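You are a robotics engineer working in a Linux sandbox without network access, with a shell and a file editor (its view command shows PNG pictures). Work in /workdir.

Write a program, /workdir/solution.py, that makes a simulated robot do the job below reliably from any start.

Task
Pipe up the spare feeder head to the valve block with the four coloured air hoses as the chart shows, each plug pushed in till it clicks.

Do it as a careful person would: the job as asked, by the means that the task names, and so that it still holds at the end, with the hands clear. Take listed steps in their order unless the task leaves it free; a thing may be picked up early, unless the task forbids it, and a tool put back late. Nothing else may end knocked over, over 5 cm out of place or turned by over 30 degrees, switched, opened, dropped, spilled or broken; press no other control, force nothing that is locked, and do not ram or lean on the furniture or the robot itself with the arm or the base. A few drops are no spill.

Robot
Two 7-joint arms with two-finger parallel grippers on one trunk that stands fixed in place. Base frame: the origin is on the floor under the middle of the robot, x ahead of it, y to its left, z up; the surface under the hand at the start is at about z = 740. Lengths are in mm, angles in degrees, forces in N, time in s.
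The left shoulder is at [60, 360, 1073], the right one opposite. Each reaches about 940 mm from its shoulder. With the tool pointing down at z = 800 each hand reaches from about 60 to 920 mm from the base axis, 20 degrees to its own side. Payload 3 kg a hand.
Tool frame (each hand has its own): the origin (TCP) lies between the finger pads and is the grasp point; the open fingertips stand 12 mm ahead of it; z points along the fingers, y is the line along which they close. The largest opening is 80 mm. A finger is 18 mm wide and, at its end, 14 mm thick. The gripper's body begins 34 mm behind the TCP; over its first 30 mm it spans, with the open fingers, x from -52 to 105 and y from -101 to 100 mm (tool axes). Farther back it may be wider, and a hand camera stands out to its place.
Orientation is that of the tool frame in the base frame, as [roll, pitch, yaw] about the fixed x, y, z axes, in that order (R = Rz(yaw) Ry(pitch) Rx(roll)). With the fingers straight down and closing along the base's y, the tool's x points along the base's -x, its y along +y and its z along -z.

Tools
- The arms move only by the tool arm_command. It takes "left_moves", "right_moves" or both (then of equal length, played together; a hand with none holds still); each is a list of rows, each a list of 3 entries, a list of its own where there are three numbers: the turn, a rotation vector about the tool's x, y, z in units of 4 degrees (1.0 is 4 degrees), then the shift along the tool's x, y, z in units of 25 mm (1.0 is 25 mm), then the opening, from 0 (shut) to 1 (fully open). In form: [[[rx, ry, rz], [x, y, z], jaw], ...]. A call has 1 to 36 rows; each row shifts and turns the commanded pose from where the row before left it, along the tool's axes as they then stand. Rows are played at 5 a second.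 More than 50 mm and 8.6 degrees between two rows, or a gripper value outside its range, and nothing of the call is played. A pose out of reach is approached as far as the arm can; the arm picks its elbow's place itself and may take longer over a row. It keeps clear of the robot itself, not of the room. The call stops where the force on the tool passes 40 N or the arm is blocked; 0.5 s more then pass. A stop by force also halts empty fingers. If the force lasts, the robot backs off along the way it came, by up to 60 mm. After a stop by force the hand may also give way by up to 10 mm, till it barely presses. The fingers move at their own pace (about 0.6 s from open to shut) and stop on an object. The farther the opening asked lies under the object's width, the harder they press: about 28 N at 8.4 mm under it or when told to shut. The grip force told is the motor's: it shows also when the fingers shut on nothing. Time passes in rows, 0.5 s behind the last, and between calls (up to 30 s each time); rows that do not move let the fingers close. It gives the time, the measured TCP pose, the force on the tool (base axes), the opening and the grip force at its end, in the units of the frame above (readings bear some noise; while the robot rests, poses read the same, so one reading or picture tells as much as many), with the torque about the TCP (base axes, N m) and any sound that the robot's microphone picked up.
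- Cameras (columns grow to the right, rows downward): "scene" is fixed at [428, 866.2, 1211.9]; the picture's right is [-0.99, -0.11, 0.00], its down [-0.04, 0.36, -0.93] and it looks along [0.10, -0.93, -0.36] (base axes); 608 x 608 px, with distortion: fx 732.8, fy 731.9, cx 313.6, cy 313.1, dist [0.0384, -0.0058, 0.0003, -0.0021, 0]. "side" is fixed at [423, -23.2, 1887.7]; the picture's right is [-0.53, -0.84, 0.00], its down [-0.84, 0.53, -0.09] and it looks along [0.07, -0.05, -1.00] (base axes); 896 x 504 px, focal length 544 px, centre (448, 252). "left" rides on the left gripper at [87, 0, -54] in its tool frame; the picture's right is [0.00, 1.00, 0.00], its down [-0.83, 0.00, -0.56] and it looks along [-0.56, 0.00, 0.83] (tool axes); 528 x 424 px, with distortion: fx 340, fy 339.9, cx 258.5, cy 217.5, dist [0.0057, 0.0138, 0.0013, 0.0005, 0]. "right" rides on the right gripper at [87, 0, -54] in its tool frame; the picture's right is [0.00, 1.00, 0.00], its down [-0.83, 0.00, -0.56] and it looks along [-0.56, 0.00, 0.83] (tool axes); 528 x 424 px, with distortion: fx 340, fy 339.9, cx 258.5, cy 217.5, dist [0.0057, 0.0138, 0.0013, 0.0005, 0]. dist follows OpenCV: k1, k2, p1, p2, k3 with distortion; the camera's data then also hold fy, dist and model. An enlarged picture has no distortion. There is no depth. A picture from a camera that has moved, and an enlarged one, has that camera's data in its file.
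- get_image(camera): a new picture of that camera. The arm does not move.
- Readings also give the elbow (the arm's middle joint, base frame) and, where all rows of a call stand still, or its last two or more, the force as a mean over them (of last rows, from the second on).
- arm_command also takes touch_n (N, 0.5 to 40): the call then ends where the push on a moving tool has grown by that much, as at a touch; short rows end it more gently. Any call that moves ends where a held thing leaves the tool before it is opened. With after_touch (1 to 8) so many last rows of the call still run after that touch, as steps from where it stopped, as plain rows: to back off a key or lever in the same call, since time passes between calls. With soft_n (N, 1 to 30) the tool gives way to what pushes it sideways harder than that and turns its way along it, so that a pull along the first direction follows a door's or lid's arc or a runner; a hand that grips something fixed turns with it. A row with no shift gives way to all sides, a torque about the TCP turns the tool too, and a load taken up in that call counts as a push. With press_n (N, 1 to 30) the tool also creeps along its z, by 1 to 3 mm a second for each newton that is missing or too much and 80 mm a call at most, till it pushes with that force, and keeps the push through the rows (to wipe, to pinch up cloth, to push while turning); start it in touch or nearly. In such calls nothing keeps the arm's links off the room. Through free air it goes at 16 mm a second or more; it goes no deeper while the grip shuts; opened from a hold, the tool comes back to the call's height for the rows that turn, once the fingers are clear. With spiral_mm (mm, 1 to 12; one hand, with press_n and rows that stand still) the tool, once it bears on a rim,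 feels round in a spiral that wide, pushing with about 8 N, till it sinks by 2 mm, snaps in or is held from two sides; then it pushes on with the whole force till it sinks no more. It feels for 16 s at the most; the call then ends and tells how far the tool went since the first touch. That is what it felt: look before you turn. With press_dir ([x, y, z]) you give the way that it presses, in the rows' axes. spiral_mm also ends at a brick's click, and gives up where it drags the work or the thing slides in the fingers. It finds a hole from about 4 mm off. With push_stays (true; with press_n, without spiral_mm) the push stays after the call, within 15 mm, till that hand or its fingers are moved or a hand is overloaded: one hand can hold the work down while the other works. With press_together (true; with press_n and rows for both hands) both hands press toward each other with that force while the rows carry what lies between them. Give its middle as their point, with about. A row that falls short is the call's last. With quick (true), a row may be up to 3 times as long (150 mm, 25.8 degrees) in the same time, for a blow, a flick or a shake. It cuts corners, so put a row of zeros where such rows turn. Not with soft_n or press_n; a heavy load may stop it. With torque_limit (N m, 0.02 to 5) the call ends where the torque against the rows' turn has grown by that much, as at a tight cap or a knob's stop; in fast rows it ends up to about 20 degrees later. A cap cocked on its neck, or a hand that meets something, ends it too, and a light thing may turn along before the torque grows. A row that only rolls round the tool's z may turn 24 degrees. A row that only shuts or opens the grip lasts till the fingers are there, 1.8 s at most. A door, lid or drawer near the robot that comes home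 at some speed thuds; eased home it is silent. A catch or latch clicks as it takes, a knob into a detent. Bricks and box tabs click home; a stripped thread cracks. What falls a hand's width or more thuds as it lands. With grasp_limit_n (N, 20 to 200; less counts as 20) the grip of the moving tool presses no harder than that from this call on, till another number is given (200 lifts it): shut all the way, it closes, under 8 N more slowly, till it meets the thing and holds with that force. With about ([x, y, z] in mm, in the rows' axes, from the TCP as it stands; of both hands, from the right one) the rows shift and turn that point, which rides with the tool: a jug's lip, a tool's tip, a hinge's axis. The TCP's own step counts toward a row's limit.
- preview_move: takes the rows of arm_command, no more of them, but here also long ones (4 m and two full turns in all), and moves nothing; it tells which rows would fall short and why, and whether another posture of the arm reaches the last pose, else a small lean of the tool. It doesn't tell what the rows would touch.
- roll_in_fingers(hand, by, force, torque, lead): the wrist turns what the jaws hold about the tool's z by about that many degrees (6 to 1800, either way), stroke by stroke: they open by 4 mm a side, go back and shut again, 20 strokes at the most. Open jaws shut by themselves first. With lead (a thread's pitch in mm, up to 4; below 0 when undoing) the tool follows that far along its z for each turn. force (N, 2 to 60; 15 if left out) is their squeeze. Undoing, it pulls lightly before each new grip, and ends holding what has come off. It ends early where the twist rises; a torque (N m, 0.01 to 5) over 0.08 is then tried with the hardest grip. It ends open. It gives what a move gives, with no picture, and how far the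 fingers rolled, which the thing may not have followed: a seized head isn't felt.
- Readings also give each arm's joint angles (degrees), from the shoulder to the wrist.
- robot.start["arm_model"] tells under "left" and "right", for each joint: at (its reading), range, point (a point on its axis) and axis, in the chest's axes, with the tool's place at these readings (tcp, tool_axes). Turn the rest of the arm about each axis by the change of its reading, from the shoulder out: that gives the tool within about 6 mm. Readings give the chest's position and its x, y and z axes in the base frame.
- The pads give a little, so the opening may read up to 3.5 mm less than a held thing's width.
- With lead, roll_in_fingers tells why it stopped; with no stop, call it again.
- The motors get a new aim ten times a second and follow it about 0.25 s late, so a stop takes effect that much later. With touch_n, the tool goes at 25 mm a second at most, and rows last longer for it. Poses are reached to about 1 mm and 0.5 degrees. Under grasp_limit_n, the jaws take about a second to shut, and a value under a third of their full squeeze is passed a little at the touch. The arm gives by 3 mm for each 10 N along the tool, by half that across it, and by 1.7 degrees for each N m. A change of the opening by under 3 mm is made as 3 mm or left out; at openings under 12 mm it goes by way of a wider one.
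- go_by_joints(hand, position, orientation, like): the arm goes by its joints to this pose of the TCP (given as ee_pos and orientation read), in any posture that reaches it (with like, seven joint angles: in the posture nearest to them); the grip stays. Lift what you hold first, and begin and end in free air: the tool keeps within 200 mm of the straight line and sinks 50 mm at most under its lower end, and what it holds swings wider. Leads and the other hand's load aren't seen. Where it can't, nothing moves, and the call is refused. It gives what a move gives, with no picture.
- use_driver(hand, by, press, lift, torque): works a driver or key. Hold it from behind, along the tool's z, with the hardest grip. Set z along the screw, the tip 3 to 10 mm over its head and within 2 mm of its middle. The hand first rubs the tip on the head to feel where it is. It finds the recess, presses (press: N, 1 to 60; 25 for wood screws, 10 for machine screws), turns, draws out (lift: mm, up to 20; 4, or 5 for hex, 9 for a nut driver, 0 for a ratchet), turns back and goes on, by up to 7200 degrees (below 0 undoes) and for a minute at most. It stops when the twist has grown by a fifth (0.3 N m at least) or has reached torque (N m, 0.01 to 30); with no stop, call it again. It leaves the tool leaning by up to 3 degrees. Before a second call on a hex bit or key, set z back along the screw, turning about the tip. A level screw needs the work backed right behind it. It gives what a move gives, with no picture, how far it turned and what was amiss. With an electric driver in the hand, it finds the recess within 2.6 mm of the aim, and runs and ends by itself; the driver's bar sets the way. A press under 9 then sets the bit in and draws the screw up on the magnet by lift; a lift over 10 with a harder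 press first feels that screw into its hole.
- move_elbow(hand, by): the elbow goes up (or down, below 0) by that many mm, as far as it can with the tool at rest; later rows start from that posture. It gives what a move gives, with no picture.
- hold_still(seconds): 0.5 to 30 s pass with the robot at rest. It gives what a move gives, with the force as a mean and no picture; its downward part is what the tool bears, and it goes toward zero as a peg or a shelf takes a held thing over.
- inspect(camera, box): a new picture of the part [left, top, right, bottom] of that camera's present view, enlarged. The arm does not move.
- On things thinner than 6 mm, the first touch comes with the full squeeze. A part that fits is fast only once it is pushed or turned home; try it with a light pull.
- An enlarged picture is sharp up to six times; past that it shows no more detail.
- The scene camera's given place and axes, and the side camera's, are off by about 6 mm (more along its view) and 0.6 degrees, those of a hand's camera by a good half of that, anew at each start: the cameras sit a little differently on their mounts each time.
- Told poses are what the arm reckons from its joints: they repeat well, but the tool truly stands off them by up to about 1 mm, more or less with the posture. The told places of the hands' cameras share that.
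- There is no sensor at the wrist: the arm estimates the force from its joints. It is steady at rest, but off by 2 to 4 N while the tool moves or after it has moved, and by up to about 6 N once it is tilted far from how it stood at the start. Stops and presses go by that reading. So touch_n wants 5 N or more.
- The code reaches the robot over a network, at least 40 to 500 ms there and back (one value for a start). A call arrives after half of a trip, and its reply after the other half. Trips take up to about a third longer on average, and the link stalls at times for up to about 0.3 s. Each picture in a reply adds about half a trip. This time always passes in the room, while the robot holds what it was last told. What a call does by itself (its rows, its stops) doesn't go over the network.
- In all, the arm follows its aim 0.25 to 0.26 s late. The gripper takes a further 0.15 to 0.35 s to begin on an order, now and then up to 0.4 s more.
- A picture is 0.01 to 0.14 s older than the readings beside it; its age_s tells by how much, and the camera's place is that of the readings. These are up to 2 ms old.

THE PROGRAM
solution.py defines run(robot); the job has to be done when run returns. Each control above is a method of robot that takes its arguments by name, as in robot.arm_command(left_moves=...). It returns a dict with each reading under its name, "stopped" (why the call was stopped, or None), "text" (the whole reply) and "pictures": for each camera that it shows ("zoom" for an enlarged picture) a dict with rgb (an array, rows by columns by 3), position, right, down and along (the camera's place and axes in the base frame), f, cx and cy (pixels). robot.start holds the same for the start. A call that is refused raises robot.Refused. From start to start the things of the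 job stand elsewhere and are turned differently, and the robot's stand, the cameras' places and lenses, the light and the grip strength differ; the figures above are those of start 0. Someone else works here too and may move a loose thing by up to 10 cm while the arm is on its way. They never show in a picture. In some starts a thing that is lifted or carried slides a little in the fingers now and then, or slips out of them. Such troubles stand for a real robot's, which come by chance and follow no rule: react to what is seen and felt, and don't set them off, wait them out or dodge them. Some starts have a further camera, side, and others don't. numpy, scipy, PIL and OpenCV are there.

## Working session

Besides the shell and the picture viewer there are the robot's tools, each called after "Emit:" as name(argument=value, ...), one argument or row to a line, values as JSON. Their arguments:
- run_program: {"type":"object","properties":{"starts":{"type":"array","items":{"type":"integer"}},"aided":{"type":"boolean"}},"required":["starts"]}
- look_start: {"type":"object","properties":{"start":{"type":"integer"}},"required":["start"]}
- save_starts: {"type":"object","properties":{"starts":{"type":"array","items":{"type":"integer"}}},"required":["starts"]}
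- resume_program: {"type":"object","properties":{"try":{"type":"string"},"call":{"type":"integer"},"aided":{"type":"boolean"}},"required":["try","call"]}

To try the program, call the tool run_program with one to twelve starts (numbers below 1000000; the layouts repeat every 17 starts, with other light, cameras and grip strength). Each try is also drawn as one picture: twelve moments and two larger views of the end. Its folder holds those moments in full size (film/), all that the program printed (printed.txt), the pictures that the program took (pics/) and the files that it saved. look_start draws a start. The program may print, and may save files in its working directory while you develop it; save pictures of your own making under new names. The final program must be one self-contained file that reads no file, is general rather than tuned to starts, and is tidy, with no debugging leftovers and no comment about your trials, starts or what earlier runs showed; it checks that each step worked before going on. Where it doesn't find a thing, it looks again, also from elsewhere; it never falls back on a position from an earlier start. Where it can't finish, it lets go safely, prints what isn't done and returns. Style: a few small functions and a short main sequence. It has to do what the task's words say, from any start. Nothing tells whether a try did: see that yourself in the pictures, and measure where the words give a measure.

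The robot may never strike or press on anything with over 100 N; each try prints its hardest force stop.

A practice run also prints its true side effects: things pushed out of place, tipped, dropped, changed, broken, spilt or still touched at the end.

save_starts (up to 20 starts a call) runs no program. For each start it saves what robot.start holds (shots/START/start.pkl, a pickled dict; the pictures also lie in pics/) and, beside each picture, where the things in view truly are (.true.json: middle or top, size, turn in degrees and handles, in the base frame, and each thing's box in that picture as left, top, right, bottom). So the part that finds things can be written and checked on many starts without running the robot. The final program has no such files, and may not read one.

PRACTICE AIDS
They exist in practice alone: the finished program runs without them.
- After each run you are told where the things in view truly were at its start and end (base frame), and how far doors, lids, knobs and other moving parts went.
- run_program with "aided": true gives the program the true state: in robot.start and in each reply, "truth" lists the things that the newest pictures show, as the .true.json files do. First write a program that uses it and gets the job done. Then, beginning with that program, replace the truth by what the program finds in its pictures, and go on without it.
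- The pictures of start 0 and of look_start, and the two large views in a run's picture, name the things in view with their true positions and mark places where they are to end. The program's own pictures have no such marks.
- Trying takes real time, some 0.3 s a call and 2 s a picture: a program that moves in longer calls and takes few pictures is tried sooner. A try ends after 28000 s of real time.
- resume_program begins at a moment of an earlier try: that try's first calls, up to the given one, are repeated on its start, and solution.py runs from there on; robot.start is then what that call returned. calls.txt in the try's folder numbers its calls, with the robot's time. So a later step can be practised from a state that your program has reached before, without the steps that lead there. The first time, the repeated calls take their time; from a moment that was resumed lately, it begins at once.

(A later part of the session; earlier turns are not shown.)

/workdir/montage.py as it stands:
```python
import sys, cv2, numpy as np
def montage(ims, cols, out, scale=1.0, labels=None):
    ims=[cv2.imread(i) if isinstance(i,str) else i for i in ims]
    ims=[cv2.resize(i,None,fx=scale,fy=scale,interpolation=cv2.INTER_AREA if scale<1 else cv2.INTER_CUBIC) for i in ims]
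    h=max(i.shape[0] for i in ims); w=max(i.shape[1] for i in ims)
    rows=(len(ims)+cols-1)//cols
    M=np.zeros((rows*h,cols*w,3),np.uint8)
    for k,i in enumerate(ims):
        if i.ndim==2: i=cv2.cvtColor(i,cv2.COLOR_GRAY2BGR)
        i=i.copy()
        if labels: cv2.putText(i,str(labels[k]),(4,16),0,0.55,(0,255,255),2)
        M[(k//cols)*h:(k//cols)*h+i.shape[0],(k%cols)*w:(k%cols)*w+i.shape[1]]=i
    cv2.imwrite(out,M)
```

View /workdir/start0/pics/000_side.png

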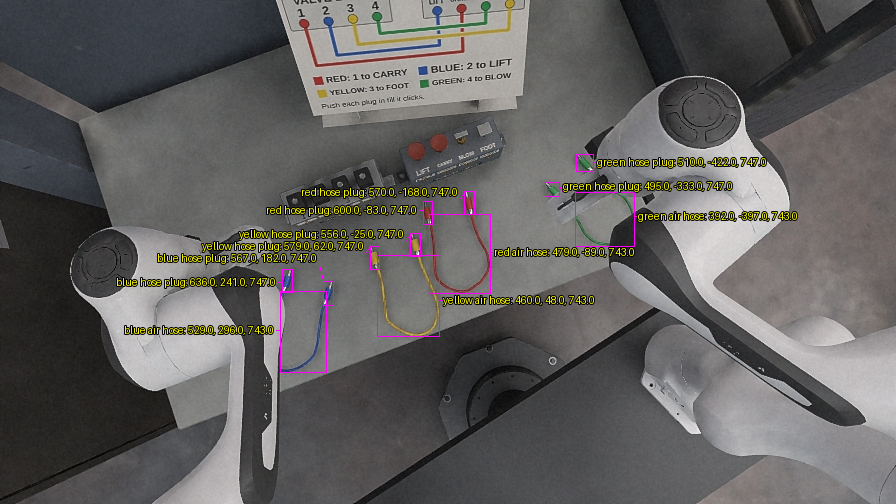

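Emit:
run_program(
  starts=[1,7,14,18,23,24,25,31,17,19],
  aided=true,
)

```text
start 1: the program ran to its end; ended at 421 s after 278 calls; force stops 0; side effects: none; picture: runs/020_start1/film.png
truly, at the start (base frame, mm): red air hose middle [378.0, -35.0, 743.0]; red hose plug middle [497.0, -47.0, 747.0], turned -118.0 degrees; red hose plug middle [455.0, -127.0, 747.0], turned -118.0 degrees; blue air hose middle [288.0, 437.0, 743.0]; blue hose plug middle [408.0, 424.0, 747.0], turned -118.0 degrees; blue hose plug middle [365.0, 345.0, 747.0], turned -118.0 degrees; yellow air hose middle [305.0, 257.0, 743.0]; yellow hose plug middle [425.0, 250.0, 747.0], turned -115.0 degrees; yellow hose plug middle [387.0, 168.0, 747.0], turned -115.0 degrees; green air hose middle [382.0, -312.0, 743.0]; green hose plug middle [451.0, -214.0, 747.0], turned -57.0 degrees; green hose plug middle [500.0, -289.0, 747.0], turned -57.0 degrees; hose chart middle [802.0, 13.0, 913.0], turned -97.0 degrees
truly, at the end (base frame, mm): red air hose middle [475.0, 138.0, 772.0]; red hose plug middle [549.0, 290.0, 790.0], turned -87.0 degrees; red hose plug middle [562.0, -7.0, 790.0], turned -88.0 degrees; blue air hose middle [454.0, 136.0, 770.0]; blue hose plug middle [551.0, 244.0, 790.0], turned -87.0 degrees; blue hose plug middle [560.0, 39.0, 790.0], turned -88.0 degrees; yellow air hose middle [478.0, 46.0, 774.0]; yellow hose plug middle [553.0, 198.0, 790.0], turned -87.0 degrees; yellow hose plug middle [566.0, -99.0, 790.0], turned -88.0 degrees; green air hose middle [457.0, 46.0, 772.0]; green hose plug middle [555.0, 152.0, 790.0], turned -87.0 degrees; green hose plug middle [564.0, -53.0, 790.0], turned -88.0 degrees; hose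 chart middle [802.0, 13.0, 913.0], turned -97.0 degrees
All eight plugs are clicked in.

start 7: the program ran to its end; ended at 545 s after 367 calls; force stops 0; side effects: none; picture: runs/020_start7/film.png
truly, at the start (base frame, mm): red air hose middle [360.0, -181.0, 743.0]; red hose plug middle [454.0, -106.0, 747.0], turned -73.0 degrees; red hose plug middle [480.0, -192.0, 747.0], turned -73.0 degrees; blue air hose middle [516.0, 210.0, 743.0]; blue hose plug middle [608.0, 287.0, 747.0], turned -72.0 degrees; blue hose plug middle [637.0, 202.0, 747.0], turned -72.0 degrees; yellow air hose middle [400.0, 11.0, 743.0]; yellow hose plug middle [514.0, 50.0, 747.0], turned -93.0 degrees; yellow hose plug middle [510.0, -39.0, 747.0], turned -93.0 degrees; green air hose middle [390.0, -371.0, 743.0]; green hose plug middle [504.0, -333.0, 747.0], turned -93.0 degrees; green hose plug middle [499.0, -422.0, 747.0], turned -93.0 degrees; hose chart middle [807.0, -167.0, 913.0], turned -94.0 degrees
truly, at the end (base frame, mm): red air hose middle [466.0, -74.0, 772.0]; red hose plug middle [550.0, 72.0, 790.0], turned -91.0 degrees; red hose plug middle [542.0, -225.0, 790.0], turned -92.0 degrees; blue air hose middle [444.0, -75.0, 773.0]; blue hose plug middle [549.0, 26.0, 791.0], turned -91.0 degrees; blue hose plug middle [544.0, -179.0, 790.0], turned -92.0 degrees; yellow air hose middle [462.0, -167.0, 773.0]; yellow hose plug middle [548.0, -20.0, 790.0], turned -90.0 degrees; yellow hose plug middle [540.0, -317.0, 790.0], turned -93.0 degrees; green air hose middle [442.0, -165.0, 770.0]; green hose plug middle [547.0, -66.0, 790.0], turned -91.0 degrees; green hose plug middle [541.0, -271.0, 790.0], turned -92.0 degrees
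All eight plugs are clicked in.

start 14: the program ran to its end; ended at 550 s after 370 calls; force stops 0; side effects: none; picture: runs/020_start14/film.png
truly, at the start (base frame, mm): red air hose middle [395.0, 2.0, 743.0]; red hose plug middle [481.0, 86.0, 747.0], turned -68.0 degrees; red hose plug middle [515.0, 3.0, 747.0], turned -68.0 degrees; blue air hose middle [448.0, 289.0, 743.0]; blue hose plug middle [495.0, 400.0, 747.0], turned -45.0 degrees; blue hose plug middle [559.0, 337.0, 747.0], turned -45.0 degrees; yellow air hose middle [385.0, 153.0, 744.0]; yellow hose plug middle [445.0, 257.0, 748.0], turned -52.0 degrees; yellow hose plug middle [501.0, 187.0, 747.0], turned -51.0 degrees; green air hose middle [393.0, -233.0, 743.0]; green hose plug middle [478.0, -147.0, 747.0], turned -66.0 degrees; green hose plug middle [514.0, -230.0, 747.0], turned -66.0 degrees; hose chart middle [777.0, 49.0, 913.0], turned -84.0 degrees
truly, at the end (base frame, mm): red air hose middle [490.0, 132.0, 771.0]; red hose plug middle [557.0, 288.0, 790.0], turned -84.0 degrees; red hose plug middle [584.0, -8.0, 790.0], turned -86.0 degrees; blue air hose middle [470.0, 131.0, 769.0]; blue hose plug middle [561.0, 242.0, 790.0], turned -84.0 degrees; blue hose plug middle [580.0, 37.0, 790.0], turned -85.0 degrees; yellow air hose middle [497.0, 40.0, 773.0]; yellow hose plug middle [565.0, 196.0, 790.0], turned -83.0 degrees; yellow hose plug middle [592.0, -100.0, 790.0], turned -85.0 degrees; green air hose middle [476.0, 40.0, 771.0]; green hose plug middle [569.0, 151.0, 790.0], turned -85.0 degrees; green hose plug middle [588.0, -54.0, 790.0], turned -85.0 degrees; hose chart middle [777.0, 49.0, 913.0], turned -84.0 degrees
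All eight plugs are clicked in.

start 18: the program ran to its end; ended at 387 s after 277 calls; force stops 1, the hardest at 40 N; side effects: none; picture: runs/020_start18/film.png
truly, at the start (base frame, mm): red air hose middle [378.0, -35.0, 743.0]; red hose plug middle [497.0, -47.0, 747.0], turned -118.0 degrees; red hose plug middle [455.0, -127.0, 747.0], turned -118.0 degrees; blue air hose middle [288.0, 437.0, 743.0]; blue hose plug middle [408.0, 424.0, 747.0], turned -118.0 degrees; blue hose plug middle [366.0, 345.0, 747.0], turned -118.0 degrees; yellow air hose middle [305.0, 257.0, 743.0]; yellow hose plug middle [425.0, 250.0, 747.0], turned -115.0 degrees; yellow hose plug middle [387.0, 168.0, 747.0], turned -115.0 degrees; green air hose middle [382.0, -312.0, 743.0]; green hose plug middle [451.0, -214.0, 747.0], turned -57.0 degrees; green hose plug middle [500.0, -289.0, 747.0], turned -57.0 degrees
truly, at the end (base frame, mm): red air hose middle [475.0, 138.0, 772.0]; red hose plug middle [549.0, 290.0, 790.0], turned -86.0 degrees; red hose plug middle [562.0, -7.0, 790.0], turned -89.0 degrees; blue air hose middle [454.0, 136.0, 770.0]; blue hose plug middle [551.0, 244.0, 790.0], turned -87.0 degrees; blue hose plug middle [560.0, 39.0, 790.0], turned -88.0 degrees; yellow air hose middle [478.0, 46.0, 774.0]; yellow hose plug middle [553.0, 198.0, 790.0], turned -86.0 degrees; yellow hose plug middle [566.0, -99.0, 790.0], turned -89.0 degrees; green air hose middle [457.0, 46.0, 772.0]; green hose plug middle [555.0, 152.0, 790.0], turned -87.0 degrees; green hose plug middle [564.0, -53.0, 790.0], turned -88.0 degrees; hose chart middle [802.0, 13.0, 913.0], turned -97.0 degrees
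All eight plugs are clicked in.

start 23: the program ran to its end; ended at 438 s after 316 calls; force stops 0; side effects: none; picture: runs/020_start23/film.png
truly, at the start (base frame, mm): red air hose middle [365.0, -186.0, 743.0]; red hose plug middle [464.0, -117.0, 747.0], turned -77.0 degrees; red hose plug middle [484.0, -205.0, 747.0], turned -77.0 degrees; blue air hose middle [350.0, 428.0, 743.0]; blue hose plug middle [470.0, 416.0, 747.0], turned -117.0 degrees; blue hose plug middle [429.0, 337.0, 747.0], turned -117.0 degrees; yellow air hose middle [288.0, 150.0, 743.0]; yellow hose plug middle [404.0, 182.0, 747.0], turned -96.0 degrees; yellow hose plug middle [395.0, 93.0, 747.0], turned -96.0 degrees; green air hose middle [343.0, -309.0, 743.0]; green hose plug middle [462.0, -292.0, 747.0], turned -103.0 degrees; green hose plug middle [441.0, -379.0, 747.0], turned -103.0 degrees; hose chart middle [814.0, -71.0, 913.0], turned -92.0 degrees
truly, at the end (base frame, mm): red air hose middle [444.0, 69.0, 772.0]; red hose plug middle [523.0, 219.0, 790.0], turned -89.0 degrees; red hose plug middle [527.0, -79.0, 790.0], turned -90.0 degrees; blue air hose middle [423.0, 67.0, 773.0]; blue hose plug middle [524.0, 173.0, 790.0], turned -89.0 degrees; blue hose plug middle [526.0, -33.0, 790.0], turned -90.0 degrees; yellow air hose middle [444.0, -23.0, 774.0]; yellow hose plug middle [524.0, 127.0, 790.0], turned -88.0 degrees; yellow hose plug middle [528.0, -171.0, 790.0], turned -91.0 degrees; green air hose middle [424.0, -22.0, 771.0]; green hose plug middle [525.0, 81.0, 790.0], turned -89.0 degrees; green hose plug middle [527.0, -125.0, 790.0], turned -89.0 degrees
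All eight plugs are clicked in.

start 24: the program ran to its end; ended at 711 s after 407 calls; force stops 0; side effects: none; picture: runs/020_start24/film.png
truly, at the start (base frame, mm): red air hose middle [360.0, -181.0, 743.0]; red hose plug middle [454.0, -106.0, 747.0], turned -73.0 degrees; red hose plug middle [480.0, -192.0, 747.0], turned -73.0 degrees; blue air hose middle [516.0, 210.0, 743.0]; blue hose plug middle [608.0, 288.0, 747.0], turned -72.0 degrees; blue hose plug middle [637.0, 202.0, 747.0], turned -72.0 degrees; yellow air hose middle [400.0, 11.0, 743.0]; yellow hose plug middle [514.0, 51.0, 747.0], turned -93.0 degrees; yellow hose plug middle [510.0, -39.0, 747.0], turned -93.0 degrees; green air hose middle [390.0, -371.0, 743.0]; green hose plug middle [505.0, -332.0, 747.0], turned -93.0 degrees; green hose plug middle [500.0, -422.0, 747.0], turned -93.0 degrees; hose chart middle [807.0, -167.0, 913.0], turned -94.0 degrees
truly, at the end (base frame, mm): red air hose middle [466.0, -74.0, 772.0]; red hose plug middle [550.0, 72.0, 790.0], turned -91.0 degrees; red hose plug middle [542.0, -225.0, 790.0], turned -92.0 degrees; blue air hose middle [444.0, -74.0, 773.0]; blue hose plug middle [549.0, 27.0, 790.0], turned -92.0 degrees; blue hose plug middle [544.0, -179.0, 790.0], turned -92.0 degrees; yellow air hose middle [462.0, -166.0, 774.0]; yellow hose plug middle [548.0, -20.0, 790.0], turned -91.0 degrees; yellow hose plug middle [540.0, -317.0, 790.0], turned -92.0 degrees; green air hose middle [442.0, -165.0, 771.0]; green hose plug middle [547.0, -66.0, 790.0], turned -91.0 degrees; green hose plug middle [541.0, -271.0, 790.0], turned -92.0 degrees
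All eight plugs are clicked in.

start 25: the program ran to its end; ended at 439 s after 311 calls; force stops 0; side effects: none; picture: runs/020_start25/film.png
truly, at the start (base frame, mm): red air hose middle [398.0, -357.0, 743.0]; red hose plug middle [504.0, -302.0, 747.0], turned -83.0 degrees; red hose plug middle [515.0, -391.0, 747.0], turned -83.0 degrees; blue air hose middle [383.0, 120.0, 741.0]; blue hose plug middle [499.0, 152.0, 747.0], turned -96.0 degrees; blue hose plug middle [489.0, 63.0, 747.0], turned -96.0 degrees; yellow air hose middle [495.0, -86.0, 743.0]; yellow hose plug middle [616.0, -81.0, 747.0], turned -109.0 degrees; yellow hose plug middle [586.0, -166.0, 747.0], turned -109.0 degrees; green air hose middle [321.0, -483.0, 743.0]; green hose plug middle [422.0, -418.0, 747.0], turned -79.0 degrees; green hose plug middle [439.0, -506.0, 747.0], turned -79.0 degrees; hose chart middle [793.0, -217.0, 913.0], turned -102.0 degrees
truly, at the end (base frame, mm): red air hose middle [544.0, -128.0, 773.0]; red hose plug middle [657.0, -2.0, 790.0], turned -103.0 degrees; red hose plug middle [588.0, -292.0, 790.0], turned -104.0 degrees; blue air hose middle [524.0, -125.0, 769.0]; blue hose plug middle [646.0, -47.0, 790.0], turned -103.0 degrees; blue hose plug middle [599.0, -247.0, 790.0], turned -104.0 degrees; yellow air hose middle [523.0, -218.0, 771.0]; yellow hose plug middle [636.0, -92.0, 790.0], turned -103.0 degrees; yellow hose plug middle [567.0, -381.0, 790.0], turned -104.0 degrees; green air hose middle [502.0, -212.0, 771.0]; green hose plug middle [625.0, -136.0, 790.0], turned -103.0 degrees; green hose plug middle [578.0, -337.0, 790.0], turned -103.0 degrees; hose chart middle [793.0, -217.0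, 913.0], turned -102.0 degrees
All eight plugs are clicked in.

start 31: the program ran to its end; ended at 700 s after 516 calls; force stops 0; side effects: none; picture: runs/020_start31/film.png
truly, at the start (base frame, mm): red air hose middle [395.0, 2.0, 743.0]; red hose plug middle [481.0, 86.0, 747.0], turned -68.0 degrees; red hose plug middle [515.0, 2.0, 747.0], turned -68.0 degrees; blue air hose middle [448.0, 289.0, 743.0]; blue hose plug middle [495.0, 400.0, 747.0], turned -45.0 degrees; blue hose plug middle [559.0, 337.0, 747.0], turned -45.0 degrees; yellow air hose middle [385.0, 153.0, 744.0]; yellow hose plug middle [445.0, 257.0, 748.0], turned -52.0 degrees; yellow hose plug middle [501.0, 187.0, 747.0], turned -51.0 degrees; green air hose middle [393.0, -233.0, 743.0]; green hose plug middle [478.0, -147.0, 747.0], turned -66.0 degrees; green hose plug middle [514.0, -230.0, 747.0], turned -66.0 degrees; hose chart middle [777.0, 49.0, 913.0], turned -84.0 degrees
truly, at the end (base frame, mm): red air hose middle [490.0, 132.0, 772.0]; red hose plug middle [557.0, 288.0, 790.0], turned -84.0 degrees; red hose plug middle [584.0, -8.0, 790.0], turned -86.0 degrees; blue air hose middle [424.0, 34.0, 757.0]; blue hose plug middle [392.0, 179.0, 748.0], turned -9.0 degrees; blue hose plug middle [580.0, 37.0, 790.0], turned -85.0 degrees; yellow air hose middle [497.0, 40.0, 774.0]; yellow hose plug middle [565.0, 196.0, 790.0], turned -84.0 degrees; yellow hose plug middle [592.0, -100.0, 790.0], turned -86.0 degrees; green air hose middle [476.0, 39.0, 773.0]; green hose plug middle [569.0, 151.0, 790.0], turned -85.0 degrees; green hose plug middle [588.0, -55.0, 790.0], turned -85.0 degrees; hose chart middle [777.0, 49.0,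 913.0], turned -84.0 degrees
Not done: blue plug

start 17: the program ran to its end; ended at 594 s after 334 calls; force stops 0; side effects: none; picture: runs/020_start17/film.png
truly, at the start (base frame, mm): red air hose middle [479.0, -89.0, 743.0]; red hose plug middle [600.0, -83.0, 747.0], turned -109.0 degrees; red hose plug middle [570.0, -168.0, 747.0], turned -109.0 degrees; blue air hose middle [529.0, 296.0, 743.0]; blue hose plug middle [636.0, 241.0, 747.0], turned -139.0 degrees; blue hose plug middle [567.0, 182.0, 747.0], turned -139.0 degrees; yellow air hose middle [460.0, 48.0, 743.0]; yellow hose plug middle [579.0, 62.0, 747.0], turned -105.0 degrees; yellow hose plug middle [556.0, -25.0, 747.0], turned -105.0 degrees; green air hose middle [392.0, -397.0, 743.0]; green hose plug middle [495.0, -333.0, 747.0], turned -80.0 degrees; green hose plug middle [510.0, -422.0, 747.0], turned -80.0 degrees; hose chart middle [866.0, -222.0, 913.0], turned -117.0 degrees
truly, at the end (base frame, mm): red air hose middle [585.0, 5.0, 771.0]; red hose plug middle [694.0, 135.0, 790.0], turned -101.0 degrees; red hose plug middle [633.0, -157.0, 790.0], turned -102.0 degrees; blue air hose middle [564.0, 9.0, 769.0]; blue hose plug middle [684.0, 90.0, 790.0], turned -102.0 degrees; blue hose plug middle [642.0, -112.0, 790.0], turned -102.0 degrees; yellow air hose middle [565.0, -85.0, 774.0]; yellow hose plug middle [675.0, 45.0, 790.0], turned -101.0 degrees; yellow hose plug middle [614.0, -247.0, 790.0], turned -103.0 degrees; green air hose middle [545.0, -80.0, 771.0]; green hose plug middle [666.0, 0.0, 790.0], turned -101.0 degrees; green hose plug middle [624.0, -202.0, 790.0], turned -101.0 degrees; hose chart middle [866.0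, -222.0, 913.0], turned -117.0 degrees
All eight plugs are clicked in.

start 19: the program ran to its end; ended at 502 s after 365 calls; force stops 0; side effects: none; picture: runs/020_start19/film.png
truly, at the start (base frame, mm): red air hose middle [479.0, 153.0, 743.0]; red hose plug middle [595.0, 184.0, 747.0], turned -98.0 degrees; red hose plug middle [585.0, 95.0, 747.0], turned -97.0 degrees; blue air hose middle [448.0, 527.0, 743.0]; blue hose plug middle [569.0, 527.0, 747.0], turned -112.0 degrees; blue hose plug middle [535.0, 444.0, 747.0], turned -112.0 degrees; yellow air hose middle [367.0, 209.0, 744.0]; yellow hose plug middle [474.0, 280.0, 747.0], turned -75.0 degrees; yellow hose plug middle [483.0, 171.0, 748.0], turned -85.0 degrees; green air hose middle [542.0, -97.0, 743.0]; green hose plug middle [659.0, -72.0, 747.0], turned -100.0 degrees; green hose plug middle [644.0, -161.0, 747.0], turned -100.0 degrees
truly, at the end (base frame, mm): red air hose middle [537.0, 188.0, 771.0]; red hose plug middle [587.0, 350.0, 790.0], turned -78.0 degrees; red hose plug middle [645.0, 58.0, 790.0], turned -79.0 degrees; blue air hose middle [516.0, 182.0, 772.0]; blue hose plug middle [596.0, 305.0, 790.0], turned -78.0 degrees; blue hose plug middle [637.0, 103.0, 790.0], turned -79.0 degrees; yellow air hose middle [554.0, 98.0, 773.0]; yellow hose plug middle [605.0, 260.0, 790.0], turned -78.0 degrees; yellow hose plug middle [664.0, -32.0, 790.0], turned -80.0 degrees; green air hose middle [534.0, 95.0, 770.0]; green hose plug middle [614.0, 215.0, 790.0], turned -78.0 degrees; green hose plug middle [655.0, 13.0, 790.0], turned -79.0 degrees
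All eight plugs are clicked in.
```

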